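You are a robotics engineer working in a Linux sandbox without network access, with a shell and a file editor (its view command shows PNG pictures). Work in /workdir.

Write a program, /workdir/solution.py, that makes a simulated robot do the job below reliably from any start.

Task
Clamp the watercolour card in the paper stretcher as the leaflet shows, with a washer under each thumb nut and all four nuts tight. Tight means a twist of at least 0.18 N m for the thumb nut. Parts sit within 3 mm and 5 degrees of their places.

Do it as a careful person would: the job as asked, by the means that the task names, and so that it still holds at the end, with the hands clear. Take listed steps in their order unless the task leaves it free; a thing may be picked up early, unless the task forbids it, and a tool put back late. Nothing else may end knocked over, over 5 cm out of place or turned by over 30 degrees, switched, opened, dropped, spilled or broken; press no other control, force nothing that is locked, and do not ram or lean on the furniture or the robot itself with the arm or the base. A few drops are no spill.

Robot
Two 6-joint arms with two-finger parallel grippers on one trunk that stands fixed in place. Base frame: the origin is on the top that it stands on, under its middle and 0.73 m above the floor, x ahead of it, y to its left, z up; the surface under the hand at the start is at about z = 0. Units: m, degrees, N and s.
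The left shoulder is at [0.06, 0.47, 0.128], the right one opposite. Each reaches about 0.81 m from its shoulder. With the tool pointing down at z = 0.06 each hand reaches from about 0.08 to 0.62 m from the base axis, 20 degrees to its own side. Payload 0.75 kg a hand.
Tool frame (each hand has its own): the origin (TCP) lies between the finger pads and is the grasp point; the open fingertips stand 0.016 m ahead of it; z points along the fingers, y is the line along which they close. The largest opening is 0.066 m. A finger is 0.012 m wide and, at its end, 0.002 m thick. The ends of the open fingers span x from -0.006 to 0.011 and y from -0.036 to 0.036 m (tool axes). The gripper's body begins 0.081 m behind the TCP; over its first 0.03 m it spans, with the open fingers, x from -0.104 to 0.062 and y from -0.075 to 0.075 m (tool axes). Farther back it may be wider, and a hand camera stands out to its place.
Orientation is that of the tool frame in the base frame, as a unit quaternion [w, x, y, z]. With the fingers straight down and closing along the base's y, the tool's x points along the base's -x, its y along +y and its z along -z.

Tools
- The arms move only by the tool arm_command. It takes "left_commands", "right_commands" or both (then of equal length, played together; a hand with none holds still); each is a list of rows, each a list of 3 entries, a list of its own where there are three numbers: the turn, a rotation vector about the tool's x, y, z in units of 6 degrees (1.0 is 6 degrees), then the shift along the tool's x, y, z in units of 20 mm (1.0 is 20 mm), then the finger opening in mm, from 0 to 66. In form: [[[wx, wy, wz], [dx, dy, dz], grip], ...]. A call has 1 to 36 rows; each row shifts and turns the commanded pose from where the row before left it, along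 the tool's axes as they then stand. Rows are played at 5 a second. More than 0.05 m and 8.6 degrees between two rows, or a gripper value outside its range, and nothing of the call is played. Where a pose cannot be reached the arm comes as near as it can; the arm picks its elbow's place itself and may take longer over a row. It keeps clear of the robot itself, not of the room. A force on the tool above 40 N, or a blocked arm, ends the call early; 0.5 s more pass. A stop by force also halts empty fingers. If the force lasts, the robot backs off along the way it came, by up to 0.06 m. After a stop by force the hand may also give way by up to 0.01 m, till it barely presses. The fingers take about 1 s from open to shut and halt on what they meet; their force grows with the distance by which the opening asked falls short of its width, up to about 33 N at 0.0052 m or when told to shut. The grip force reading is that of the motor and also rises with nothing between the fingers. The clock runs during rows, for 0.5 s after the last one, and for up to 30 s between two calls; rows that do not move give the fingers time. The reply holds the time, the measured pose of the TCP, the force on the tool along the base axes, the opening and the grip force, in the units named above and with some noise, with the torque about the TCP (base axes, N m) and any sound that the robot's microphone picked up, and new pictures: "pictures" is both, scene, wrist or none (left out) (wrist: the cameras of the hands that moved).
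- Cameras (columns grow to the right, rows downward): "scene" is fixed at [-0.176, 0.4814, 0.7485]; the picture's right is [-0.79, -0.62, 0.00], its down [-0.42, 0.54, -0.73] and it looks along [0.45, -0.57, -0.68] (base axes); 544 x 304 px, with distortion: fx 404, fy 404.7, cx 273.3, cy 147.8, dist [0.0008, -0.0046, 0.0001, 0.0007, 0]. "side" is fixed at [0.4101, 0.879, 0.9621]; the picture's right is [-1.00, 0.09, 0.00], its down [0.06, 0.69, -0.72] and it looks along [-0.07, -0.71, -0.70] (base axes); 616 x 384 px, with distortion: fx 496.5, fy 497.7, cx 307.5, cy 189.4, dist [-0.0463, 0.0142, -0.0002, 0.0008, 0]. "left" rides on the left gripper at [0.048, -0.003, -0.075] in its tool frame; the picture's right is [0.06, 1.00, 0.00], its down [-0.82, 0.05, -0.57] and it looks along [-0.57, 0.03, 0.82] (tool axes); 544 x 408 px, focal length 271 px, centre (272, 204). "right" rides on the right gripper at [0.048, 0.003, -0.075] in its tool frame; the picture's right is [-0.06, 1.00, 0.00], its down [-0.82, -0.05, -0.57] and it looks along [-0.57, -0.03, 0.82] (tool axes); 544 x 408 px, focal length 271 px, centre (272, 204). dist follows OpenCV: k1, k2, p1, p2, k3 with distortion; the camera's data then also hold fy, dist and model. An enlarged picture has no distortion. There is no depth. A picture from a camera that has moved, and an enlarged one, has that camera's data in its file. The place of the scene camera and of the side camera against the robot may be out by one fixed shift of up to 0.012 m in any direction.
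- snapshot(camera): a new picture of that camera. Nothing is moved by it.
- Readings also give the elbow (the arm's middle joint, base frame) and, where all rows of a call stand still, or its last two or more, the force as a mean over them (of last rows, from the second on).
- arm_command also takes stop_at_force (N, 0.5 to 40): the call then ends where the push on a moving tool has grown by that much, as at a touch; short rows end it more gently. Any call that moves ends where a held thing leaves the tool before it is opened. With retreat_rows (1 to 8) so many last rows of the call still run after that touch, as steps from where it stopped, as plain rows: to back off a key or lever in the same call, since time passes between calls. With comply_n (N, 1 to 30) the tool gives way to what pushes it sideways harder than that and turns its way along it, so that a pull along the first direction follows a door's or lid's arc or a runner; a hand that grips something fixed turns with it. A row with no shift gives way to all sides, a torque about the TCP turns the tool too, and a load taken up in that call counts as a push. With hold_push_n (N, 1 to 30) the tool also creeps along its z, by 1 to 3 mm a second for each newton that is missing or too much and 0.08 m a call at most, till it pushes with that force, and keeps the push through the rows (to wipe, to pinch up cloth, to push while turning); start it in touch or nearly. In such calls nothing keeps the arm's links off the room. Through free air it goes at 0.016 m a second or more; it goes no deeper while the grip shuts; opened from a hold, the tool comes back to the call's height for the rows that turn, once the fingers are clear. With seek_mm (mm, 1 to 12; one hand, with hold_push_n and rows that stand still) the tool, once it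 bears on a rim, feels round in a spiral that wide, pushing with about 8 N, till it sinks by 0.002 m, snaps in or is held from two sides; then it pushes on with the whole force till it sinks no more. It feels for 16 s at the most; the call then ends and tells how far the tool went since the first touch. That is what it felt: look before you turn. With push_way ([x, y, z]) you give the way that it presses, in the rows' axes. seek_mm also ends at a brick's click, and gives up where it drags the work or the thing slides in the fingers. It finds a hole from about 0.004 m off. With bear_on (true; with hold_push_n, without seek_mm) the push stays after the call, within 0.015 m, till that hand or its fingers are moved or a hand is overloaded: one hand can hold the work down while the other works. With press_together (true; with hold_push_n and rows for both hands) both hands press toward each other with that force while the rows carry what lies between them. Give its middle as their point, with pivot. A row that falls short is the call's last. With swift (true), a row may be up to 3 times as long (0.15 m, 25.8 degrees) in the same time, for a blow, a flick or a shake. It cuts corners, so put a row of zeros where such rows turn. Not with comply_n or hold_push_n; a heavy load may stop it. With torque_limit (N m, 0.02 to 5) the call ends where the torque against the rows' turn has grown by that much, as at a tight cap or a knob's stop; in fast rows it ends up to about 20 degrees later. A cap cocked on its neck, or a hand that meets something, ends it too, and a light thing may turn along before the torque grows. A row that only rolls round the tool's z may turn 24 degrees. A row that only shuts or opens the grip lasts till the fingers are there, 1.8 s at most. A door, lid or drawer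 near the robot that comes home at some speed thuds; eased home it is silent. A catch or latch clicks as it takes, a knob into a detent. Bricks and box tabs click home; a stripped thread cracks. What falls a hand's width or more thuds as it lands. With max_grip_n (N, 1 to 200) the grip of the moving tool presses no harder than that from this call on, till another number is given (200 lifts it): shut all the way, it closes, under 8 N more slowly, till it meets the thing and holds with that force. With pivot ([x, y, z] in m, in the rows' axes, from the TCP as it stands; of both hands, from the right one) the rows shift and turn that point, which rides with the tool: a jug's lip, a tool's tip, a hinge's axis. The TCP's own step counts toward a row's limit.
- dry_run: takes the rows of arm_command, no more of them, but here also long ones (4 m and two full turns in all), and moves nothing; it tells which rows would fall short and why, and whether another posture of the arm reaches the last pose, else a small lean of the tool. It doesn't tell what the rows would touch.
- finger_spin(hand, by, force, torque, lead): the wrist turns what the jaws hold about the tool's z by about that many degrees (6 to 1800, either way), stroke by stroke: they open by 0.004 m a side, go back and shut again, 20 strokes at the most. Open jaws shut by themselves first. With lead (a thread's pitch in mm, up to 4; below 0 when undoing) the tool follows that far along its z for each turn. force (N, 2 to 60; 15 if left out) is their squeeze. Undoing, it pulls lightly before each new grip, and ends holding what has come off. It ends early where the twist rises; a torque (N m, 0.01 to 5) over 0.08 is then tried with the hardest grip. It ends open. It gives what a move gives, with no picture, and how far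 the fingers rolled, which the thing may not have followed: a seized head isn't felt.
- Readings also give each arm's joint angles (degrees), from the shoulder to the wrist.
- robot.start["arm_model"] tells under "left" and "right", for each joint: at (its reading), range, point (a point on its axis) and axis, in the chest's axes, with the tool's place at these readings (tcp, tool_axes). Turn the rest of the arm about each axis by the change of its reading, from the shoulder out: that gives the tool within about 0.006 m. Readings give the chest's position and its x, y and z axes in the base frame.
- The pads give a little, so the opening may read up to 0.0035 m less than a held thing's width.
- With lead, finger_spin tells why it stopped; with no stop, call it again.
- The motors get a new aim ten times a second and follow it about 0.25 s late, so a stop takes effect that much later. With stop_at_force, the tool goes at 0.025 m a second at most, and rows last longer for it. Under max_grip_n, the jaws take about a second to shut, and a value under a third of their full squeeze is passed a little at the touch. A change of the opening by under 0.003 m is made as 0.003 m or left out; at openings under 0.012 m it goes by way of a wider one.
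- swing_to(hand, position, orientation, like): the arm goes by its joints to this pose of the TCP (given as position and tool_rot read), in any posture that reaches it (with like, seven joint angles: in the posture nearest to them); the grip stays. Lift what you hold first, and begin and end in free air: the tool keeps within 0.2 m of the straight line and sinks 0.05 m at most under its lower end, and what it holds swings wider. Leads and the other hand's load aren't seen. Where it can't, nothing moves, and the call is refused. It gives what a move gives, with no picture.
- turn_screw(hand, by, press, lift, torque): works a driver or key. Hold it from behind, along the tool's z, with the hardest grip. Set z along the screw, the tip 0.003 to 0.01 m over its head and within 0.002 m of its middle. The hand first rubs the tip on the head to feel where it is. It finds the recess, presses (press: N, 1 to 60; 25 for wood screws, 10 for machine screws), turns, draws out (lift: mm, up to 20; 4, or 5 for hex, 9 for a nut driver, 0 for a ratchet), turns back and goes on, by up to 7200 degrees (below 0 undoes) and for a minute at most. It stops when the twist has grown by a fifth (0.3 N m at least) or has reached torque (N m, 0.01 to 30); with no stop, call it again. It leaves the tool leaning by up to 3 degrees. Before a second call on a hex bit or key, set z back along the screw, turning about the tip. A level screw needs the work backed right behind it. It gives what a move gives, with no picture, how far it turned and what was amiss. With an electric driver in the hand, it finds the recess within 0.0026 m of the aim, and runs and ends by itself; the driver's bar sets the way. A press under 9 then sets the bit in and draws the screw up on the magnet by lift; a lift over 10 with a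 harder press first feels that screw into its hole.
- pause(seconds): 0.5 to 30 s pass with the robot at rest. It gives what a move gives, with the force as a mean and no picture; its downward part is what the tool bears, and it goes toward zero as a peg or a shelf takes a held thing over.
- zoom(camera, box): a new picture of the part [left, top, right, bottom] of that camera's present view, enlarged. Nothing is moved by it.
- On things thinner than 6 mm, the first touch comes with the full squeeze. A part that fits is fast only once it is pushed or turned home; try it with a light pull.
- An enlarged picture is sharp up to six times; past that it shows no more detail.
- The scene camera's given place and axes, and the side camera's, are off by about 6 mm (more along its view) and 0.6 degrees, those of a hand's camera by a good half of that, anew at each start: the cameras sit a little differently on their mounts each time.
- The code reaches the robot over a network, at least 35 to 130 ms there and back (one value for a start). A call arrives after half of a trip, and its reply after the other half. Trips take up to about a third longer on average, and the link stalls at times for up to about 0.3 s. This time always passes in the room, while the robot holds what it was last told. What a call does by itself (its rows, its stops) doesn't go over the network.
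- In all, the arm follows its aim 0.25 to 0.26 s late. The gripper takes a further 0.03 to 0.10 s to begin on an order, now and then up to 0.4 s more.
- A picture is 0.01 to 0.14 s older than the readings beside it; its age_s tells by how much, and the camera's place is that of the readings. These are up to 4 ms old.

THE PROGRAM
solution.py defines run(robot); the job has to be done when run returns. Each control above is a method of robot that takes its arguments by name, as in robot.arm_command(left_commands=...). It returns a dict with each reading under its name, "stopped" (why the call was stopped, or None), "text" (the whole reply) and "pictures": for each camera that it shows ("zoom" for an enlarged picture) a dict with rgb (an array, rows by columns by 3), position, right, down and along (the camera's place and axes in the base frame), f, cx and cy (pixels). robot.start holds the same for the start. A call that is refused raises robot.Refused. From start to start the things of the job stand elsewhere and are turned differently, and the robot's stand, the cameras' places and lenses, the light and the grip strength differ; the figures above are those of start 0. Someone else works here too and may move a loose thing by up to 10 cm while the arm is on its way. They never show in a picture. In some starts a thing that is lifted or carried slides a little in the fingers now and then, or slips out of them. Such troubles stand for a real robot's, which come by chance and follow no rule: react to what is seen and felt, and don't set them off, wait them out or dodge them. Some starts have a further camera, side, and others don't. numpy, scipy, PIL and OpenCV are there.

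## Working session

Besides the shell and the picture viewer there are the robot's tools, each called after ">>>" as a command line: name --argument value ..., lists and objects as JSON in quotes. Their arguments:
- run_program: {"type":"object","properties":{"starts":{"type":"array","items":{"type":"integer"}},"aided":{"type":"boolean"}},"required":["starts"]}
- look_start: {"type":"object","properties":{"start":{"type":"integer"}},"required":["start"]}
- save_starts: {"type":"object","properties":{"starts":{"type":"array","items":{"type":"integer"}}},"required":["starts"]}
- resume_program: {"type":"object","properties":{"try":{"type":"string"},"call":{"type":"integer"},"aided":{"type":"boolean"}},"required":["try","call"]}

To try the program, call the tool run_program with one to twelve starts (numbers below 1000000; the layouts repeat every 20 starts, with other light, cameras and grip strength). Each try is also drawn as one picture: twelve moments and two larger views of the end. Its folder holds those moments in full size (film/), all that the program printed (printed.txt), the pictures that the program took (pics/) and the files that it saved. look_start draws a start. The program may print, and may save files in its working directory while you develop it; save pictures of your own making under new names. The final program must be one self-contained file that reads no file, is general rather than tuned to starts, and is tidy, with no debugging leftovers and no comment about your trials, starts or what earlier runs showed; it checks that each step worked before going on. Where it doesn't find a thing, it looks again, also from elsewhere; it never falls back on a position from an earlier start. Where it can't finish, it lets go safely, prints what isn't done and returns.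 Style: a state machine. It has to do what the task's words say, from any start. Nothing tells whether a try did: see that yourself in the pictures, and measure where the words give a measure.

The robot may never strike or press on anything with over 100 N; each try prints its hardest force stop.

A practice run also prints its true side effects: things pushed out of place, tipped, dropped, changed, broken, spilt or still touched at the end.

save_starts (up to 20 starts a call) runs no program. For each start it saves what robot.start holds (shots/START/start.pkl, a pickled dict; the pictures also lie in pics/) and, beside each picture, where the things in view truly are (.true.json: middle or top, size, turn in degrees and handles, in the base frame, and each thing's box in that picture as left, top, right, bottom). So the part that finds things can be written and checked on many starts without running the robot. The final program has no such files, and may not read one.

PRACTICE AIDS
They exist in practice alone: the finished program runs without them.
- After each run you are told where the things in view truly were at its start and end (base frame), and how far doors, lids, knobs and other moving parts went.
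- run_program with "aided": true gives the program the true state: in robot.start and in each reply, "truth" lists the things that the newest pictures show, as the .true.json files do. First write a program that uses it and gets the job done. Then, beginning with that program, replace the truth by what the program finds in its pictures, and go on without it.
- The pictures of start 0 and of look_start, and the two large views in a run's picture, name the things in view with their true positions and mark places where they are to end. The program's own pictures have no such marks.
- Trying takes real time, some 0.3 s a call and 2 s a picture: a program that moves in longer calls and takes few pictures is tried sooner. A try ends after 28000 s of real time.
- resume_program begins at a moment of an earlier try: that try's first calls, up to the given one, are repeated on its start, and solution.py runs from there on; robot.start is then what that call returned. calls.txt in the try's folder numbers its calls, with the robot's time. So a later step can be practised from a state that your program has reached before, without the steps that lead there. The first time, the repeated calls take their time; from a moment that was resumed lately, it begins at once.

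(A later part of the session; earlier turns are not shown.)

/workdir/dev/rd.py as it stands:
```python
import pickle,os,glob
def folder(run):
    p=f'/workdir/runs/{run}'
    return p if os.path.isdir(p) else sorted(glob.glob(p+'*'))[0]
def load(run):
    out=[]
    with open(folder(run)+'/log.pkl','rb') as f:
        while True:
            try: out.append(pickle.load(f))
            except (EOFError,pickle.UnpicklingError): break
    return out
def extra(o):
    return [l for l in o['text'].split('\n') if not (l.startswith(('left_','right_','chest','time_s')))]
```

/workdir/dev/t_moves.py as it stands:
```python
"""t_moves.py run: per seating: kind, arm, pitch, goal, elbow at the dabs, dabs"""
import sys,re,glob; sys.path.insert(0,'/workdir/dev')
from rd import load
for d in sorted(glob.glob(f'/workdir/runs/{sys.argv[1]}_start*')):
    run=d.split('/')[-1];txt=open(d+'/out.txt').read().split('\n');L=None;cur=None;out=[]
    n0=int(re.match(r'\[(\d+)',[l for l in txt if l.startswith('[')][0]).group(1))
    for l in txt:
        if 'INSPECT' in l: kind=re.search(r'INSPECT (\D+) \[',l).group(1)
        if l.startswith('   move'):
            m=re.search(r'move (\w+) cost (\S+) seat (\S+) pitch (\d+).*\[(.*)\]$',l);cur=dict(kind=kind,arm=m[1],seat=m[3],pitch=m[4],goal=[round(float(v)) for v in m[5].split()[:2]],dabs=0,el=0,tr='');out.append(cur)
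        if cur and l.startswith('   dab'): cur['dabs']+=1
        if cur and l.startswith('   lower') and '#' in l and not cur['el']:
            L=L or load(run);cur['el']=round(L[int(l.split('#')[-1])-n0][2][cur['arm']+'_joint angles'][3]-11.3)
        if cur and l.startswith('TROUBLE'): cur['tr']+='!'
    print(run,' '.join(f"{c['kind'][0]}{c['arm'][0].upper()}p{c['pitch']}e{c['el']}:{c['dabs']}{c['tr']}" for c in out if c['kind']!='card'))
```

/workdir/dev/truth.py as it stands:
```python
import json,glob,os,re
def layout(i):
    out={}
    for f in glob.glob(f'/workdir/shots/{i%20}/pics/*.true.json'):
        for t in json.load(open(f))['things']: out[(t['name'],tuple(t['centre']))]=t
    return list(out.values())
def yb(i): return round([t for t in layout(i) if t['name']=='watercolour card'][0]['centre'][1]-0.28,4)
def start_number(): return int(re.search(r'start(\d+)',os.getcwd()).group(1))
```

>>> run_program --starts '[201,203,205,207,209,211,214,215,216,219]' --aided true

```text
start 201: the program ran to its end; ended at 2306 s after 1076 calls; force stops 0; side effects: none; picture: runs/034_start201/film.png
truly, at the start (base frame, m): watercolour card middle [0.42, 0.172, 0.041], turned -90.0 degrees; long clamp bar middle [0.36, -0.293, 0.02], turned 0.0 degrees; short clamp bar middle [0.314, -0.395, 0.02], turned -170.0 degrees; long clamp bar middle [0.422, -0.532, 0.014], turned 179.0 degrees; short clamp bar middle [0.36, -0.473, 0.02], turned 0.0 degrees; washer middle [0.3, 0.257, 0.022], turned -90.0 degrees; washer middle [0.3, 0.2, 0.022], turned -90.0 degrees; washer middle [0.3, 0.143, 0.022], turned -90.0 degrees; washer middle [0.3, 0.086, 0.022], turned -90.0 degrees; thumb nut middle [0.154, 0.093, 0.008], turned 13.0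 degrees; thumb nut middle [0.184, 0.128, 0.012], turned -91.0 degrees; thumb nut middle [0.156, 0.247, 0.008], turned 20.0 degrees; thumb nut middle [0.186, -0.199, 0.012], turned -80.0 degrees; stretcher base middle [0.36, -0.108, 0.041], turned -90.0 degrees; stretcher parts board middle [0.36, -0.108, 0.02], turned -90.0 degrees; stretcher leaflet middle [0.649, -0.132, 0.133], turned -90.0 degrees
truly, at the end (base frame, m): watercolour card middle [0.36, -0.108, 0.035], turned -91.0 degrees; long clamp bar middle [0.441, -0.109, 0.044], turned -91.0 degrees; short clamp bar middle [0.358, -0.221, 0.044], turned 179.0 degrees; long clamp bar middle [0.276, -0.107, 0.044], turned -91.0 degrees; short clamp bar middle [0.36, 0.006, 0.044], turned -1.0 degrees; washer middle [0.439, -0.222, 0.054], turned -172.0 degrees; washer middle [0.276, -0.22, 0.054], turned -171.0 degrees; washer middle [0.442, 0.004, 0.054], turned -68.0 degrees; washer middle [0.279, 0.007, 0.054], turned -99.0 degrees; thumb nut middle [0.279, 0.006, 0.064], turned 61.0 degrees; thumb nut middle [0.276, -0.22, 0.064], turned -150.0 degrees; thumb nut middle [0.443, 0.004, 0.064], turned 25.0 degrees; thumb nut middle [0.44, -0.222, 0.064], turned 161.0 degrees; brush handle middle [0.33, 0.367, 0.053], turned -90.0 degrees; water pot middle [0.33, 0.447, 0.036], turned -90.0 degrees; brush head middle [0.25, 0.367, 0.041], turned -90.0 degrees
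The card is clamped, and all four thumb nuts are tight.

start 203: the program ran to its end; ended at 2066 s after 975 calls; force stops 0; side effects: none; picture: runs/034_start203/film.png
truly, at the start (base frame, m): watercolour card middle [0.42, 0.222, 0.041], turned -90.0 degrees; long clamp bar middle [0.36, -0.243, 0.02], turned 0.0 degrees; short clamp bar middle [0.36, -0.363, 0.02], turned 0.0 degrees; long clamp bar middle [0.36, -0.303, 0.02], turned 0.0 degrees; short clamp bar middle [0.354, -0.438, 0.02], turned 6.0 degrees; washer middle [0.3, 0.307, 0.022], turned -90.0 degrees; washer middle [0.3, 0.25, 0.022], turned -90.0 degrees; washer middle [0.3, 0.193, 0.022], turned -90.0 degrees; washer middle [0.3, 0.136, 0.022], turned -90.0 degrees; thumb nut middle [0.171, 0.274, 0.008], turned 37.0 degrees; thumb nut middle [0.221, -0.026, 0.02], turned -147.0 degrees; thumb nut middle [0.149, 0.168, 0.008], turned -117.0 degrees; thumb nut middle [0.468, 0.103, 0.02], turned 119.0 degrees; stretcher base middle [0.36, -0.058, 0.041], turned -90.0 degrees; brush handle middle [0.33, 0.417, 0.053], turned -90.0 degrees; stretcher parts board middle [0.36, -0.058, 0.02], turned -90.0 degrees
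truly, at the end (base frame, m): watercolour card middle [0.359, -0.057, 0.035], turned -90.0 degrees; long clamp bar middle [0.277, -0.056, 0.044], turned 89.0 degrees; short clamp bar middle [0.358, -0.171, 0.044], turned -1.0 degrees; long clamp bar middle [0.442, -0.058, 0.044], turned 89.0 degrees; short clamp bar middle [0.361, 0.056, 0.044], turned 179.0 degrees; washer middle [0.439, -0.172, 0.054], turned 65.0 degrees; washer middle [0.276, -0.169, 0.054], turned -97.0 degrees; washer middle [0.443, 0.054, 0.054], turned -70.0 degrees; washer middle [0.279, 0.058, 0.054], turned -87.0 degrees; thumb nut middle [0.439, -0.172, 0.064], turned 98.0 degrees; thumb nut middle [0.275, -0.169, 0.064], turned 155.0 degrees; thumb nut middle [0.443, 0.054, 0.064], turned -46.0 degrees; thumb nut middle [0.279, 0.057, 0.064], turned 53.0 degrees; brush handle middle [0.33, 0.417, 0.053], turned -90.0 degrees; brush head middle [0.25, 0.417, 0.041], turned -90.0 degrees; water pot middle [0.33, 0.497, 0.036], turned -90.0 degrees
The card is clamped, and all four thumb nuts are tight.

start 205: the program ran to its end; ended at 2030 s after 975 calls; force stops 0; side effects: none; picture: runs/034_start205/film.png
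truly, at the start (base frame, m): watercolour card middle [0.42, 0.172, 0.041], turned -90.0 degrees; long clamp bar middle [0.36, -0.293, 0.02], turned 0.0 degrees; short clamp bar middle [0.36, -0.413, 0.02], turned 0.0 degrees; long clamp bar middle [0.36, -0.353, 0.02], turned 0.0 degrees; short clamp bar middle [0.388, -0.521, 0.02], turned 42.0 degrees; washer middle [0.3, 0.257, 0.022], turned -90.0 degrees; washer middle [0.3, 0.2, 0.022], turned -90.0 degrees; washer middle [0.3, 0.143, 0.022], turned -90.0 degrees; washer middle [0.3, 0.086, 0.022], turned -90.0 degrees; thumb nut middle [0.209, 0.133, 0.02], turned -47.0 degrees; thumb nut middle [0.155, 0.041, 0.008], turned 69.0 degrees; thumb nut middle [0.179, -0.033, 0.008], turned 162.0 degrees; thumb nut middle [0.229, -0.006, 0.02], turned 48.0 degrees; stretcher base middle [0.36, -0.108, 0.041], turned -90.0 degrees; stretcher parts board middle [0.36, -0.108, 0.02], turned -90.0 degrees; brush handle middle [0.33, 0.367, 0.053], turned -90.0 degrees
truly, at the end (base frame, m): watercolour card middle [0.36, -0.107, 0.035], turned -90.0 degrees; long clamp bar middle [0.276, -0.108, 0.044], turned 91.0 degrees; short clamp bar middle [0.359, -0.22, 0.044], turned 0.0 degrees; long clamp bar middle [0.442, -0.106, 0.044], turned 91.0 degrees; short clamp bar middle [0.357, 0.006, 0.044], turned -180.0 degrees; washer middle [0.278, -0.22, 0.054], turned -136.0 degrees; washer middle [0.443, -0.22, 0.054], turned -150.0 degrees; washer middle [0.44, 0.006, 0.054], turned -91.0 degrees; washer middle [0.275, 0.004, 0.054], turned -86.0 degrees; thumb nut middle [0.44, 0.007, 0.064], turned -50.0 degrees; thumb nut middle [0.276, 0.005, 0.064], turned 12.0 degrees; thumb nut middle [0.278, -0.221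, 0.064], turned 177.0 degrees; thumb nut middle [0.442, -0.219, 0.064], turned -40.0 degrees; brush handle middle [0.33, 0.367, 0.053], turned -90.0 degrees; water pot middle [0.33, 0.447, 0.036], turned -90.0 degrees; brush head middle [0.25, 0.367, 0.041], turned -90.0 degrees
The card is clamped, and all four thumb nuts are tight.

start 207: the program ran to its end; ended at 1964 s after 913 calls; force stops 0; side effects: none; picture: runs/034_start207/film.png
truly, at the start (base frame, m): watercolour card middle [0.42, 0.222, 0.041], turned -90.0 degrees; long clamp bar middle [0.408, -0.235, 0.02], turned -5.0 degrees; short clamp bar middle [0.36, -0.363, 0.02], turned 0.0 degrees; long clamp bar middle [0.36, -0.303, 0.02], turned 0.0 degrees; short clamp bar middle [0.4, -0.478, 0.018], turned 40.0 degrees; washer middle [0.3, 0.307, 0.022], turned -90.0 degrees; washer middle [0.3, 0.25, 0.022], turned -90.0 degrees; washer middle [0.3, 0.193, 0.022], turned -90.0 degrees; washer middle [0.3, 0.136, 0.022], turned -90.0 degrees; thumb nut middle [0.227, -0.019, 0.02], turned -56.0 degrees; thumb nut middle [0.172, -0.021, 0.008], turned 101.0 degrees; thumb nut middle [0.381, 0.101, 0.02], turned -102.0 degrees; thumb nut middle [0.156, 0.262, 0.008], turned -32.0 degrees; stretcher base middle [0.36, -0.058, 0.041], turned -90.0 degrees; stretcher parts board middle [0.36, -0.058, 0.02], turned -90.0 degrees; stretcher leaflet middle [0.636, 0.037, 0.133], turned -89.0 degrees
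truly, at the end (base frame, m): watercolour card middle [0.358, -0.057, 0.035], turned -90.0 degrees; long clamp bar middle [0.276, -0.056, 0.044], turned 89.0 degrees; short clamp bar middle [0.358, -0.17, 0.044], turned -1.0 degrees; long clamp bar middle [0.441, -0.058, 0.044], turned 89.0 degrees; short clamp bar middle [0.36, 0.056, 0.044], turned 179.0 degrees; washer middle [0.439, -0.17, 0.054], turned -145.0 degrees; washer middle [0.275, -0.168, 0.054], turned -90.0 degrees; washer middle [0.442, 0.056, 0.054], turned -92.0 degrees; washer middle [0.277, 0.058, 0.054], turned -87.0 degrees; thumb nut middle [0.439, -0.17, 0.064], turned -134.0 degrees; thumb nut middle [0.275, -0.169, 0.064], turned 94.0 degrees; thumb nut middle [0.277, 0.057, 0.064], turned 19.0 degrees; thumb nut middle [0.441, 0.056, 0.064], turned -48.0 degrees; brush handle middle [0.33, 0.417, 0.053], turned -90.0 degrees; brush head middle [0.25, 0.417, 0.041], turned -90.0 degrees; water pot middle [0.33, 0.497, 0.036], turned -90.0 degrees
The card is clamped, and all four thumb nuts are tight.

start 209: the program ran to its end; ended at 2260 s after 1031 calls; force stops 0; side effects: none; picture: runs/034_start209/film.png
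truly, at the start (base frame, m): watercolour card middle [0.42, 0.172, 0.041], turned -90.0 degrees; long clamp bar middle [0.36, -0.293, 0.02], turned 0.0 degrees; short clamp bar middle [0.467, -0.401, 0.02], turned -176.0 degrees; long clamp bar middle [0.36, -0.353, 0.02], turned 0.0 degrees; short clamp bar middle [0.322, -0.541, 0.017], turned 74.0 degrees; washer middle [0.3, 0.257, 0.022], turned -90.0 degrees; washer middle [0.3, 0.2, 0.022], turned -90.0 degrees; washer middle [0.3, 0.143, 0.022], turned -90.0 degrees; washer middle [0.3, 0.086, 0.022], turned -90.0 degrees; thumb nut middle [0.246, 0.163, 0.02], turned 5.0 degrees; thumb nut middle [0.171, 0.272, 0.008], turned 121.0 degrees; thumb nut middle [0.184, 0.025, 0.012], turned 85.0 degrees; thumb nut middle [0.186, -0.053, 0.012], turned -91.0 degrees; stretcher base middle [0.36, -0.108, 0.041], turned -90.0 degrees; stretcher parts board middle [0.36, -0.108, 0.02], turned -90.0 degrees; brush handle middle [0.33, 0.367, 0.053], turned -90.0 degrees
truly, at the end (base frame, m): watercolour card middle [0.358, -0.108, 0.035], turned -90.0 degrees; long clamp bar middle [0.277, -0.108, 0.044], turned 90.0 degrees; short clamp bar middle [0.359, -0.22, 0.044], turned -180.0 degrees; long clamp bar middle [0.441, -0.106, 0.044], turned 90.0 degrees; short clamp bar middle [0.359, 0.007, 0.044], turned -180.0 degrees; washer middle [0.276, -0.22, 0.054], turned -136.0 degrees; washer middle [0.441, -0.219, 0.054], turned -94.0 degrees; washer middle [0.44, 0.007, 0.054], turned -65.0 degrees; washer middle [0.276, 0.006, 0.054], turned -82.0 degrees; thumb nut middle [0.44, 0.007, 0.064], turned 140.0 degrees; thumb nut middle [0.277, -0.22, 0.064], turned 44.0 degrees; thumb nut middle [0.276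, 0.006, 0.064], turned -24.0 degrees; thumb nut middle [0.441, -0.219, 0.064], turned 136.0 degrees; brush handle middle [0.33, 0.367, 0.053], turned -90.0 degrees; water pot middle [0.33, 0.447, 0.036], turned -90.0 degrees; brush head middle [0.25, 0.367, 0.041], turned -90.0 degrees
The card is clamped, and all four thumb nuts are tight.

start 211: the program ran to its end; ended at 2224 s after 1017 calls; force stops 0; side effects: none; picture: runs/034_start211/film.png
truly, at the start (base frame, m): watercolour card middle [0.42, 0.172, 0.041], turned -90.0 degrees; long clamp bar middle [0.18, -0.152, 0.01], turned 93.0 degrees; short clamp bar middle [0.36, -0.413, 0.02], turned 0.0 degrees; long clamp bar middle [0.36, -0.353, 0.02], turned 0.0 degrees; short clamp bar middle [0.384, -0.543, 0.014], turned 170.0 degrees; washer middle [0.3, 0.257, 0.022], turned -90.0 degrees; washer middle [0.3, 0.2, 0.022], turned -90.0 degrees; washer middle [0.3, 0.143, 0.022], turned -90.0 degrees; washer middle [0.3, 0.086, 0.022], turned -90.0 degrees; thumb nut middle [0.185, 0.259, 0.012], turned -86.0 degrees; thumb nut middle [0.189, 0.177, 0.01], turned 71.0 degrees; thumb nut middle [0.504, -0.03, 0.02], turned -74.0 degrees; thumb nut middle [0.232, 0.056, 0.02], turned 135.0 degrees; stretcher base middle [0.36, -0.108, 0.041], turned -90.0 degrees; stretcher parts board middle [0.36, -0.108, 0.02], turned -90.0 degrees; brush handle middle [0.33, 0.367, 0.053], turned -90.0 degrees
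truly, at the end (base frame, m): watercolour card middle [0.359, -0.109, 0.035], turned -91.0 degrees; long clamp bar middle [0.276, -0.108, 0.044], turned -91.0 degrees; short clamp bar middle [0.357, -0.222, 0.044], turned 0.0 degrees; long clamp bar middle [0.441, -0.11, 0.044], turned 90.0 degrees; short clamp bar middle [0.359, 0.004, 0.044], turned -1.0 degrees; washer middle [0.275, -0.222, 0.054], turned -163.0 degrees; washer middle [0.439, -0.223, 0.054], turned -173.0 degrees; washer middle [0.442, 0.003, 0.054], turned -74.0 degrees; washer middle [0.278, 0.004, 0.054], turned -85.0 degrees; thumb nut middle [0.442, 0.003, 0.064], turned -121.0 degrees; thumb nut middle [0.275, -0.222, 0.064], turned 179.0 degrees; thumb nut middle [0.439, -0.223, 0.064], turned -123.0 degrees; thumb nut middle [0.278, 0.004, 0.064], turned 117.0 degrees; brush handle middle [0.33, 0.367, 0.053], turned -90.0 degrees; water pot middle [0.33, 0.447, 0.036], turned -90.0 degrees; brush head middle [0.25, 0.367, 0.041], turned -90.0 degrees
The card is clamped, and all four thumb nuts are tight.

start 214: the program ran to its end; ended at 2244 s after 1057 calls; force stops 0; side effects: none; picture: runs/034_start214/film.png
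truly, at the start (base frame, m): watercolour card middle [0.42, 0.222, 0.041], turned -90.0 degrees; long clamp bar middle [0.36, -0.243, 0.02], turned 0.0 degrees; short clamp bar middle [0.329, -0.497, 0.008], turned 171.0 degrees; long clamp bar middle [0.35, -0.337, 0.02], turned 6.0 degrees; short clamp bar middle [0.283, -0.411, 0.02], turned -174.0 degrees; washer middle [0.3, 0.307, 0.022], turned -90.0 degrees; washer middle [0.3, 0.25, 0.022], turned -90.0 degrees; washer middle [0.3, 0.193, 0.022], turned -90.0 degrees; washer middle [0.3, 0.136, 0.022], turned -90.0 degrees; thumb nut middle [0.217, 0.153, 0.02], turned 1.0 degrees; thumb nut middle [0.502, 0.044, 0.02], turned -101.0 degrees; thumb nut middle [0.189, 0.331, 0.01], turned -110.0 degrees; thumb nut middle [0.21, 0.107, 0.02], turned 150.0 degrees; stretcher base middle [0.36, -0.058, 0.041], turned -90.0 degrees; stretcher parts board middle [0.36, -0.058, 0.02], turned -90.0 degrees; brush handle middle [0.33, 0.417, 0.053], turned -90.0 degrees
truly, at the end (base frame, m): watercolour card middle [0.358, -0.06, 0.035], turned -90.0 degrees; long clamp bar middle [0.441, -0.059, 0.044], turned 90.0 degrees; short clamp bar middle [0.359, 0.054, 0.044], turned 0.0 degrees; long clamp bar middle [0.276, -0.059, 0.044], turned 90.0 degrees; short clamp bar middle [0.358, -0.173, 0.044], turned 180.0 degrees; washer middle [0.44, -0.173, 0.054], turned -172.0 degrees; washer middle [0.277, -0.173, 0.054], turned -166.0 degrees; washer middle [0.441, 0.054, 0.054], turned -90.0 degrees; washer middle [0.276, 0.054, 0.054], turned -106.0 degrees; thumb nut middle [0.277, -0.172, 0.064], turned -16.0 degrees; thumb nut middle [0.277, 0.054, 0.064], turned -174.0 degrees; thumb nut middle [0.441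, -0.172, 0.064], turned -79.0 degrees; thumb nut middle [0.441, 0.054, 0.064], turned -69.0 degrees; brush handle middle [0.33, 0.417, 0.053], turned -90.0 degrees; brush head middle [0.25, 0.417, 0.041], turned -90.0 degrees; water pot middle [0.33, 0.497, 0.036], turned -90.0 degrees
The card is clamped, and all four thumb nuts are tight.

start 215: the program ran to its end; ended at 2428 s after 1056 calls; force stops 0; side effects: none; picture: runs/034_start215/film.png
truly, at the start (base frame, m): watercolour card middle [0.42, 0.222, 0.041], turned -90.0 degrees; long clamp bar middle [0.409, -0.489, 0.015], turned -171.0 degrees; short clamp bar middle [0.339, -0.38, 0.02], turned -180.0 degrees; long clamp bar middle [0.296, -0.301, 0.02], turned -2.0 degrees; short clamp bar middle [0.36, -0.423, 0.02], turned 0.0 degrees; washer middle [0.3, 0.307, 0.022], turned -90.0 degrees; washer middle [0.3, 0.25, 0.022], turned -90.0 degrees; washer middle [0.3, 0.193, 0.022], turned -90.0 degrees; washer middle [0.3, 0.136, 0.022], turned -90.0 degrees; thumb nut middle [0.493, 0.1, 0.02], turned -65.0 degrees; thumb nut middle [0.159, 0.241, 0.008], turned 177.0 degrees; thumb nut middle [0.184, 0.06, 0.008], turned 80.0 degrees; thumb nut middle [0.162, 0.175, 0.008], turned -144.0 degrees; stretcher base middle [0.36, -0.058, 0.041], turned -90.0 degrees; stretcher parts board middle [0.36, -0.058, 0.02], turned -90.0 degrees; stretcher leaflet middle [0.647, -0.058, 0.133], turned -90.0 degrees
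truly, at the end (base frame, m): watercolour card middle [0.361, -0.058, 0.035], turned -92.0 degrees; long clamp bar middle [0.442, -0.061, 0.044], turned -92.0 degrees; short clamp bar middle [0.357, -0.171, 0.044], turned 178.0 degrees; long clamp bar middle [0.278, -0.057, 0.044], turned 88.0 degrees; short clamp bar middle [0.364, 0.055, 0.044], turned 178.0 degrees; washer middle [0.274, -0.169, 0.054], turned -142.0 degrees; washer middle [0.439, -0.174, 0.054], turned -103.0 degrees; washer middle [0.445, 0.052, 0.054], turned -92.0 degrees; washer middle [0.281, 0.056, 0.054], turned -83.0 degrees; thumb nut middle [0.445, 0.052, 0.064], turned -92.0 degrees; thumb nut middle [0.274, -0.169, 0.064], turned 165.0 degrees; thumb nut middle [0.281, 0.057, 0.064], turned -21.0 degrees; thumb nut middle [0.438, -0.174, 0.064], turned 53.0 degrees; brush handle middle [0.33, 0.417, 0.053], turned -90.0 degrees; brush head middle [0.25, 0.417, 0.041], turned -90.0 degrees; water pot middle [0.33, 0.497, 0.036], turned -90.0 degrees
The card is clamped, and all four thumb nuts are tight.

start 216: the program ran to its end; ended at 2181 s after 1009 calls; force stops 0; side effects: none; picture: runs/034_start216/film.png
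truly, at the start (base frame, m): watercolour card middle [0.42, 0.222, 0.041], turned -90.0 degrees; long clamp bar middle [0.36, -0.243, 0.02], turned 0.0 degrees; short clamp bar middle [0.36, -0.363, 0.02], turned 0.0 degrees; long clamp bar middle [0.36, -0.303, 0.02], turned 0.0 degrees; short clamp bar middle [0.331, -0.5, 0.008], turned 173.0 degrees; washer middle [0.3, 0.307, 0.022], turned -90.0 degrees; washer middle [0.3, 0.25, 0.022], turned -90.0 degrees; washer middle [0.3, 0.193, 0.022], turned -90.0 degrees; washer middle [0.3, 0.136, 0.022], turned -90.0 degrees; thumb nut middle [0.242, 0.206, 0.02], turned 29.0 degrees; thumb nut middle [0.163, -0.054, 0.008], turned 54.0 degrees; thumb nut middle [0.187, -0.106, 0.01], turned -149.0 degrees; thumb nut middle [0.212, 0.092, 0.02], turned -77.0 degrees; stretcher base middle [0.36, -0.058, 0.041], turned -90.0 degrees; stretcher parts board middle [0.36, -0.058, 0.02], turned -90.0 degrees; stretcher leaflet middle [0.647, -0.023, 0.133], turned -92.0 degrees
truly, at the end (base frame, m): watercolour card middle [0.358, -0.06, 0.035], turned -91.0 degrees; long clamp bar middle [0.276, -0.058, 0.044], turned 90.0 degrees; short clamp bar middle [0.357, -0.173, 0.044], turned 0.0 degrees; long clamp bar middle [0.441, -0.059, 0.044], turned 90.0 degrees; short clamp bar middle [0.36, 0.054, 0.044], turned 0.0 degrees; washer middle [0.44, -0.173, 0.054], turned -158.0 degrees; washer middle [0.275, -0.172, 0.054], turned -156.0 degrees; washer middle [0.44, 0.053, 0.054], turned -91.0 degrees; washer middle [0.277, 0.053, 0.054], turned -88.0 degrees; thumb nut middle [0.441, 0.054, 0.064], turned 15.0 degrees; thumb nut middle [0.44, -0.172, 0.064], turned -62.0 degrees; thumb nut middle [0.276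, -0.172, 0.064], turned 124.0 degrees; thumb nut middle [0.277, 0.054, 0.064], turned -164.0 degrees; brush handle middle [0.33, 0.417, 0.053], turned -90.0 degrees; brush head middle [0.25, 0.417, 0.041], turned -90.0 degrees; water pot middle [0.33, 0.497, 0.036], turned -90.0 degrees
The card is clamped, and all four thumb nuts are tight.

start 219: the program ran to its end; ended at 2787 s after 1357 calls; force stops 0; side effects: none; picture: runs/034_start219/film.png
truly, at the start (base frame, m): watercolour card middle [0.42, 0.172, 0.041], turned -90.0 degrees; long clamp bar middle [0.36, -0.293, 0.02], turned 0.0 degrees; short clamp bar middle [0.451, -0.512, 0.02], turned 90.0 degrees; long clamp bar middle [0.36, -0.353, 0.02], turned 0.0 degrees; short clamp bar middle [0.314, -0.457, 0.02], turned 2.0 degrees; washer middle [0.3, 0.257, 0.022], turned -90.0 degrees; washer middle [0.3, 0.2, 0.022], turned -90.0 degrees; washer middle [0.3, 0.143, 0.022], turned -90.0 degrees; washer middle [0.3, 0.086, 0.022], turned -90.0 degrees; thumb nut middle [0.178, 0.146, 0.008], turned 172.0 degrees; thumb nut middle [0.216, 0.248, 0.02], turned 78.0 degrees; thumb nut middle [0.219, -0.042, 0.02], turned -160.0 degrees; thumb nut middle [0.141, 0.241, 0.008], turned 116.0 degrees; brush handle middle [0.33, 0.367, 0.053], turned -90.0 degrees; brush head middle [0.25, 0.367, 0.041], turned -90.0 degrees; water pot middle [0.33, 0.447, 0.036], turned -90.0 degrees
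truly, at the end (base frame, m): watercolour card middle [0.358, -0.109, 0.035], turned -90.0 degrees; long clamp bar middle [0.276, -0.107, 0.044], turned 89.0 degrees; short clamp bar middle [0.356, -0.221, 0.044], turned 179.0 degrees; long clamp bar middle [0.441, -0.109, 0.044], turned 89.0 degrees; short clamp bar middle [0.36, 0.006, 0.044], turned -1.0 degrees; washer middle [0.275, -0.22, 0.054], turned -158.0 degrees; washer middle [0.439, -0.222, 0.054], turned 178.0 degrees; washer middle [0.442, 0.004, 0.054], turned -70.0 degrees; washer middle [0.277, 0.006, 0.054], turned -48.0 degrees; thumb nut middle [0.278, 0.006, 0.064], turned 85.0 degrees; thumb nut middle [0.275, -0.22, 0.064], turned -18.0 degrees; thumb nut middle [0.439, -0.222, 0.064], turned -172.0 degrees; thumb nut middle [0.442, 0.004, 0.064], turned 147.0 degrees; brush handle middle [0.33, 0.367, 0.053], turned -90.0 degrees; water pot middle [0.33, 0.447, 0.036], turned -90.0 degrees; brush head middle [0.25, 0.367, 0.041], turned -90.0 degrees
The card is clamped, and all four thumb nuts are tight.
```

```bash
cd /workdir; cp dev/final_033.py solution.py; for d in runs/034_*; do echo "== $d"; grep -h "AUDIT\|TROUBLE" $d/out.txt | cut -c1-190; done
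```

```text
== runs/034_start201
TROUBLE the long bar has been moved
TROUBLE the right arm was stopped on its way
AUDIT 2 friction 0.05 gap 23.7 0.11:+0 0.09:+0 0.03:+0 0.04:+0 -0.03:+0 -0.08:+0 0.12:+0 0.28:-1 0.31:-1
AUDIT 1 friction 0.07 gap 23.5 0.14:+0 0.16:+0 0.05:+0 0.09:+0 0.04:+0 -0.05:+0 -0.05:+0 -0.08:+0 0.21:+0 0.36:+0
AUDIT 3 friction 0.05 gap 24.4 0.25:+0 0.17:+0 0.15:+0 0.14:+0 0.14:+0 0.02:+0 -0.01:+0 0.00:+0 -0.07:+0 -0.02:+0 0.20:+0 0.28:-1
AUDIT 0 friction 0.03 gap 24.6 0.30:+0
== runs/034_start203
TROUBLE the long bar has been moved
AUDIT 0 friction 0.10 gap 23.5 -0.03:+0 -0.04:+0 -0.13:+0 0.05:+0 0.26:+0 0.40:-1
AUDIT 1 friction 0.10 gap 23.8 0.38:+0
AUDIT 3 friction 0.04 gap 23.2 0.12:+0 0.06:+0 0.05:+0 0.00:+0 -0.02:+0 0.20:+0 0.39:+0
AUDIT 2 friction 0.08 gap 23.2 -0.12:+0 0.05:+0 0.27:+0 0.33:-2
== runs/034_start205
AUDIT 2 friction 0.08 gap 23.2 0.11:+0 0.38:+0
AUDIT 0 friction 0.11 gap 23.2 0.08:-1 0.16:-1 0.10:-1 0.06:-1 0.01:-1 -0.01:-1 -0.04:-1 0.07:-1 0.23:-1 0.31:-2
AUDIT 1 friction 0.10 gap 23.2 0.19:+0 0.18:+0 0.14:+0 0.08:+0 0.06:+0 0.03:+0 -0.01:+0 -0.08:+0 0.11:+0 0.32:+0
AUDIT 3 friction 0.04 gap 23.9 0.16:+0 0.12:+0 0.12:+0 0.03:+0 0.06:+0 -0.08:+0 0.10:+0 0.24:+0 0.28:-1 0.34:-1
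== runs/034_start207
AUDIT 1 friction 0.08 gap 23.2 0.16:+0 0.30:+0 0.19:+0 0.19:+0 0.04:+0 0.09:+0 0.03:+0 -0.01:+0 -0.10:+0 0.04:+0 0.32:+0
AUDIT 0 friction 0.08 gap 23.2 0.21:+0 0.13:+0 0.13:+0 0.02:+0 0.01:+0 -0.04:+0 -0.11:+0 -0.02:+0 0.20:+0 0.32:-1
AUDIT 2 friction 0.07 gap 23.4 0.05:+0 0.01:+0 -0.09:+0 0.00:+0 0.25:+0 0.48:+0
AUDIT 3 friction 0.06 gap 23.2 0.16:+0 0.05:+0 0.07:+0 0.01:+0 0.00:+0 -0.08:+0 0.04:+0 0.31:+0
== runs/034_start209
AUDIT 3 friction 0.08 gap 23.4 -0.06:+0 -0.04:+0 0.15:+0 0.32:+0
AUDIT 2 friction 0.09 gap 23.4 -0.13:+0 -0.06:+0 0.17:+0 0.37:+0
AUDIT 1 friction 0.07 gap 23.4 0.16:+0 0.10:+0 0.03:+0 0.01:+0 -0.02:+0 -0.11:+0 0.05:+0 0.30:+0 0.48:-1
AUDIT 0 friction 0.09 gap 23.4 0.09:+0 0.07:+0 0.04:+0 0.06:+0 -0.06:+0 -0.16:+0 -0.07:+0 0.20:+0 0.22:-1 0.42:-3
== runs/034_start211
TROUBLE a thumb nut is not where it was seen
AUDIT 2 friction 0.11 gap 23.7 0.39:-1
AUDIT 1 friction 0.09 gap 23.3 0.06:+0 -0.03:+0 -0.05:+0 -0.08:+0 0.08:+0 0.44:+0
AUDIT 0 friction 0.04 gap 23.3 0.26:+0 0.25:+0 0.23:+0 0.13:+0 0.13:+0 0.06:+0 0.01:+0 0.05:+0 0.15:+0 0.39:-1
AUDIT 3 friction 0.03 gap 23.7 0.07:+0 -0.04:+0 -0.09:+0 0.15:+0 0.28:+0 0.37:-1
== runs/034_start214
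TROUBLE the right arm was stopped: stopped in row 5 (right hand): the held thing left the tool; the commanded pose is now the measured one
TROUBLE the washer is not where it should be in the fingers
TROUBLE a thumb nut is not where it was seen
TROUBLE the thumb nut has been moved
AUDIT 1 friction 0.06 gap 23.2 0.31:+0
AUDIT 0 friction 0.09 gap 23.2 0.22:+0 0.43:-1
AUDIT 3 friction 0.08 gap 23.6 0.30:-1 0.33:-1
AUDIT 2 friction 0.08 gap 23.2 0.00:+0 0.25:+0 0.35:-1
== runs/034_start215
TROUBLE the washer has been moved
TROUBLE a washer is not where it was seen
TROUBLE a washer is not where it was seen
AUDIT 3 friction 0.08 gap 23.2 0.09:+0 0.09:+0 0.03:+0 -0.03:+0 -0.09:+0 0.05:+1 0.25:+0 0.33:-1
AUDIT 1 friction 0.05 gap 23.2 0.26:+0 0.22:+0 0.22:+0 0.14:+0 0.08:+0 0.03:+0 -0.07:+0 0.02:+0 0.20:+0 0.45:+0
AUDIT 2 friction 0.14 gap 23.3 -0.12:+0 0.14:+0 0.35:+0
AUDIT 0 friction 0.10 gap 23.3 0.30:+0
== runs/034_start216
TROUBLE the right arm was stopped on its way
TROUBLE the right arm was stopped: stopped in row 5 (right hand): the held thing left the tool; the commanded pose is now the measured one
TROUBLE the right arm was stopped on its way
AUDIT 0 friction 0.09 gap 23.8 0.34:-1
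AUDIT 3 friction 0.07 gap 23.2 0.16:+0 0.34:+0
AUDIT 2 friction 0.08 gap 23.5 0.15:+0 0.13:+0 0.13:-1 0.09:-1 0.11:-1 0.02:-1 -0.03:-1 -0.03:-1 -0.09:+0 0.06:+0 0.30:-1 0.32:-1
AUDIT 1 friction 0.06 gap 24.6 0.31:+0
== runs/034_start219
TROUBLE the right arm was stopped on its way
AUDIT 2 friction 0.06 gap 24.6 0.19:+0 0.26:+0 0.25:+0 0.23:+0 0.19:+0 0.17:+0 0.18:+0 0.10:+0 0.11:+0 0.06:+0 0.06:+0 -0.01:+0
AUDIT 1 friction 0.05 gap 23.7 -0.03:+0 0.00:+0 0.18:+0 0.33:+0
AUDIT 0 friction 0.12 gap 24.3 0.19:+0 0.19:+0 0.19:+0 0.17:-1 0.12:-1 0.13:-1 0.09:-1 0.06:-1 0.04:-1 0.00:-1 0.00:-1 -0.07:-1
AUDIT 3 friction 0.06 gap 25.7 0.04:+0 0.25:+0 0.26:+0 0.22:-1 0.24:-1 0.19:-1 0.13:-1 0.13:-1 0.09:-1 0.08:-1 0.05:-1 0.07:-1
```

```bash
cd /workdir/dev; python3 t_moves.py 034 2>&1 | cut -c1-200; grep -n -B12 -A14 "washer has been moved" ../runs/034_start215/out.txt | cut -c1-170
```

```text
034_start201 lRp0e0:0! lRp0e80:1 lRp0e57:1 sRp0e89:1 sRp10e39:1 wLp0e55:1 wLp16e43:1 wLp0e0:0 wRp4e106:1 wLp0e0:0 wRp4e74:1 tLp10e68:3 tLp100e0:0 tLp45e0:0 tRp5e107:1 tRp70e0:0 tRp0e0:0! tLp10e28:1 tR
034_start203 lRp0e70:1 lRp10e0:0! lRp0e46:9 sRp0e83:1 sRp20e31:1 wLp0e69:1 wLp8e45:1 wLp16e0:0 wRp0e96:1 wLp16e0:0 wRp0e64:1 tRp0e96:1 tLp0e68:2 tLp10e57:1 tLp15e0:0 tRp0e66:2
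034_start205 lRp0e81:1 lRp0e44:2 sRp0e89:1 sRp10e42:2 wLp0e52:1 wLp16e39:4 wLp0e0:0 wRp4e74:1 wLp0e0:0 wRp4e105:1 tRp5e66:1 tRp10e97:1 tLp10e45:5 tLp10e21:1
034_start207 lRp0e69:2 lRp10e43:1 sRp0e81:1 sRp30e36:1 wLp0e68:1 wLp8e44:3 wLp12e0:0 wRp0e95:1 wLp12e0:0 wRp0e63:1 tRp10e51:2 tRp10e88:1 tLp0e70:1 tLp10e47:1
034_start209 lRp0e80:1 lRp0e44:2 sRp0e90:10 sRp10e40:1 wLp0e54:1 wLp16e42:1 wLp4e0:0 wRp0e72:1 wLp0e0:0 wRp4e106:1 tLp105e0:0 tLp45e0:0 tLp0e54:3 tRp100e0:0 tRp40e0:0 tRp0e72:4 tLp10e27:1 tLp0e0:0 tRp
034_start211 lRp170e0:0 lLp30e52:6 lRp0e50:1 sRp0e92:5 sRp20e44:1 wLp0e52:2 wLp16e40:1 wLp0e0:0 wRp4e78:1 wLp0e0:0 wRp4e107:1 tRp10e85:1 tLp10e64:1 tLp25e0:0 tRp5e110:1! tLp90e0:0 tLp40e0:0 tLp10e25:1
034_start214 lRp0e0:0! lRp0e68:3 lRp10e41:2 sRp0e81:2 sRp20e29:4 wLp0e68:1 wLp8e42:2 wLp12e0:0 wRp0e94:1 wLp12e0:0 wRp0e0:0! wRp0e63:1 tLp10e80:3 tLp10e46:3 tLp5e0:0 tRp0e96:1! tLp15e0:0 tRp0e0:0! tRp
034_start215 lRp0e68:1 lRp10e42:2 sRp0e81:1 sRp20e28:1 wLp0e68:3 wLp8e43:3 wLp12e0:0 wRp4e0:0!! wRp0e61:1! wLp12e0:0 wRp0e94:1 tLp10e57:1 tLp10e47:4 tLp130e0:0 tLp40e0:0 tRp5e57:5 tLp15e0:0 tRp0e95:2
034_start216 lRp0e69:1 lRp10e0:0! lRp10e43:4 sRp0e82:1 sRp20e30:1 wLp0e67:1 wLp8e42:2 wLp12e0:0 wRp0e94:1 wLp12e0:0 wRp0e63:1 tRp150e0:0 tRp40e0:0 tRp0e0:0! tLp0e68:1 tRp10e0:0! tLp10e46:2 tRp0e94:1 t
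034_start219 lRp0e82:1 lRp0e48:1 sRp0e0:0! sRp0e91:1 sRp10e38:1 wLp0e51:1 wLp16e38:2 wLp0e0:0 wRp4e77:2 wLp0e0:0 wRp8e110:1 tRp0e73:1 tLp5e44:1 tLp10e25:1 tLp0e0:0 tRp5e108:1
337-   shut gap 18.8
338-   grip washer 0.88 0.88 0.78 [ 0.04 -0.04 -0.32 -0.3  -0.12  0.1 ] gap 18.8
339-   lifted TRUE err [0.1 0.6 0. ]  tilt 1/0 [0.3, 0.251, 0.054] #306
340-[306 t=750 r=660 c=80] PUT_DOWN 
341-   grip washer 0.97 0.96 0.89 [ 0.01  0.01 -0.05  0.06 -0.02 -0.08] gap 18.8
342-   put down TRUE err [ 1.3 -1.2  0.7]  tilt 0/0 [0.226, -0.096, 0.017] #309
343-[312 t=762 r=672 c=81] INSPECT washer [228. -95.  18.]
344-   inspect washer [226.84 -92.79  14.09] tilt 0 0.92 [0.89 0.95]
345-[315 t=776 r=678 c=81] PLAN 
346-   move right cost 4 seat 2 pitch 4 [ 3.    0.   13.14] [ 442.94 -167.54   57.24]
347-[315 t=776 r=678 c=81] TAKE 
348-   check washer 0.03 0.01 [ 0.01  0.01  0.    0.8  -1.85  0.02]     TRUE err [ -2.  -68.3   0.1]  tilt 0/0 [0.229, -0.029, 0.014] #316
349:TROUBLE the washer has been moved
350-[316 t=784 r=683 c=82] RECOVER 
351-[317 t=785 r=683 c=82] CHOOSE 
352-[317 t=785 r=683 c=82] INSPECT washer [300. 310.  21.]
353-   inspect washer [299.87 310.12  22.82] tilt 0 0.66 [0.82 0.6 ]
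354-TROUBLE a washer is not where it was seen
355-[320 t=798 r=693 c=85] RECOVER 
356-[321 t=802 r=694 c=85] CHOOSE 
357-[321 t=802 r=694 c=85] SURVEY 
358-   candidate washer 0.90 0.77 [230.31   1.25  13.14]
359-   candidate washer 0.89 0.76 [230.3    1.25  13.22]
360-   candidate washer 0.75 0.72 [299.99 308.3   24.83]
361-[330 t=830 r=725 c=97] CHOOSE 
362-[330 t=830 r=725 c=97] INSPECT washer [230.   1.  13.]
363-   inspect washer [230.81   0.41  15.21] tilt 0 0.90 [0.9  0.92]
```

```bash
cd /workdir/dev; grep -n -B16 -A12 "washer is not where it should be" ../runs/034_start214/out.txt | cut -c1-170; echo; grep "^\[" ../runs/034_start219/out.txt | awk '{printf "%s %s %s; ",$1,$5,$6}' | sed 's/\[//g; s/CHOOSE ;//g' | cut -c1-3000
```

```text
429-   grip washer 0.94 0.89 0.83 [-0.35 -0.18  0.39 -0.9  -0.13 -0.39] gap 18.1
430-   lifted TRUE err [-0.4 -0.2  0.6]  tilt 1/2 [0.298, 0.306, 0.051] #388
431-[388 t=861 r=772 c=88] PUT_DOWN 
432-   grip washer 0.98 0.96 0.93 [-0.26 -0.03  0.49 -0.07 -0.    0.14] gap 18.1
433-   put down TRUE err [ 0.4 -0.9  0.2]  tilt 0/1 [0.223, -0.098, 0.018] #393
434-[396 t=875 r=789 c=89] INSPECT washer [ 224. -114.   18.]
435-   inspect washer [ 224.11 -110.73   15.08] tilt 0 0.95 [0.98 0.98]
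436-[399 t=894 r=798 c=89] PLAN 
437-   move right cost 2 seat 2 pitch 0 [ 3.   0.  12.8] [ 441.32 -187.07   56.98]
438-[399 t=894 r=798 c=89] TAKE 
439-   check washer 0.94 0.77 [-0.14 -0.07 -0.    0.82  0.01 -0.17]     TRUE err [1.3 0.1 0.9]  tilt 0/0 [0.223, -0.096, 0.014] #400
440-   check washer 0.87 0.77 [ 0.   -0.06 -0.   -0.13  0.18 -0.16]     TRUE err [1.2 0.3 0.7]  tilt 0/0 [0.223, -0.096, 0.014] #402
441-   at grasp [ 0.11 -0.07 -0.08  0.11 -0.26  1.99] [-0.1 -0.2 12.2]
442-   check washer 0.82 0.61 [ 0.04  0.02  0.   -0.15 -0.05  0.04]     TRUE err [1.  0.2 0.8]  tilt 0/0 [0.223, -0.096, 0.014] #407
443-   shut gap 17.5
444-   grip washer 0.38 0.21 0.09 [ 0.02 -0.01 -0.01 -1.07 -0.01 -0.84] gap 17.5
445:TROUBLE the washer is not where it should be in the fingers
446-[409 t=909 r=817 c=90] RECOVER 
447-   grip washer 0.38 0.20 0.04 [ 0.01 -0.03  0.06 -1.08  0.04 -0.58] gap 17.5
448-   put down TRUE err [-1.3 -5.9 -1.2]  tilt 0/3 [0.225, -0.093, 0.017] #413
449-[416 t=918 r=825 c=91] CHOOSE 
450-[416 t=918 r=825 c=91] INSPECT washer [ 224. -114.   16.]
451-   inspect washer [ 225.49 -106.76   14.6 ] tilt 0 0.94 [0.93 0.96]
452-[418 t=927 r=831 c=92] PLAN 
453-   move right cost 5 seat 2 pitch 0 [ 3.   0.  12.8] [ 441.32 -187.07   56.98]
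454-[418 t=927 r=831 c=92] TAKE 
455-   check washer 0.93 0.89 [-0.01  0.03 -0.    0.05 -0.37  0.15]     TRUE err [ 0.9 -0.3  0.7]  tilt 0/0 [0.224, -0.092, 0.014] #419
456-   check washer 0.90 0.88 [-0.04  0.05 -0.    0.14 -0.19 -0.31]     TRUE err [ 1.1 -0.5  0.4]  tilt 0/0 [0.224, -0.092, 0.014] #420
457-   at grasp [ 0.45 -0.15  0.   -1.13  1.18  2.32] [-3.5 -1.4 14.6]

0 LOCATE ; 0 CALIBRATE ; 26 SURVEY ; 38  38 INSPECT card; 42 PLAN ; 42 TAKE ; 53 SEAT ; 71 VERIFY ; 73 NUDGE ; 82  82 VERIFY ; 84  84 INSPECT long; 86 PLAN ; 86 TAKE ; 92 SEAT ; 109 VERIFY ; 111  111 INSPECT long; 113 PLAN ; 113 TAKE ; 119 SEAT ; 136 VERIFY ; 138  138 INSPECT short; 140 PLAN ; 140 TAKE ; 145 SEAT ; 146 RECOVER ; 148 RELOCATE ; 151  151 INSPECT short; 153 PLAN ; 153 TAKE ; 158 SEAT ; 187 VERIFY ; 189  189 INSPECT short; 194 PLAN ; 194 TAKE ; 199 SEAT ; 217 VERIFY ; 219  219 INSPECT washer; 222 PLAN ; 222 TAKE ; 227 SEAT ; 242 VERIFY ; 245  245 INSPECT washer; 248 PLAN ; 248 TAKE ; 254 SEAT ; 274 VERIFY ; 277  277 INSPECT washer; 280 PLAN ; 280 TAKE ; 286 PUT_DOWN ; 292 INSPECT washer; 294 PLAN ; 294 TAKE ; 306 SEAT ; 328 VERIFY ; 330  330 INSPECT washer; 333 PLAN ; 333 TAKE ; 339 PUT_DOWN ; 345 INSPECT washer; 347 PLAN ; 347 TAKE ; 358 SEAT ; 371 VERIFY ; 373  373 SURVEY ; 381  381 INSPECT thumb; 384 PLAN ; 384 TAKE ; 390 SEAT ; 405 VERIFY ; 407 TIGHTEN ; 498 VERIFY ; 500  500 INSPECT thumb; 503 PLAN ; 503 TAKE ; 510 SEAT ; 525 VERIFY ; 528 TIGHTEN ; 714 VERIFY ; 717  717 INSPECT thumb; 720 PLAN ; 720 TAKE ; 725 SEAT ; 736 VERIFY ; 739 TIGHTEN ; 1018 VERIFY ; 1020  1020 INSPECT thumb; 1022 PLAN ; 1022 TAKE ; 1027 PUT_DOWN ; 1033 INSPECT thumb; 1035 PLAN ; 1035 TAKE ; 1041 SEAT ; 1054 VERIFY ; 1056 TIGHTEN ; 1272 VERIFY ; 1274  
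```

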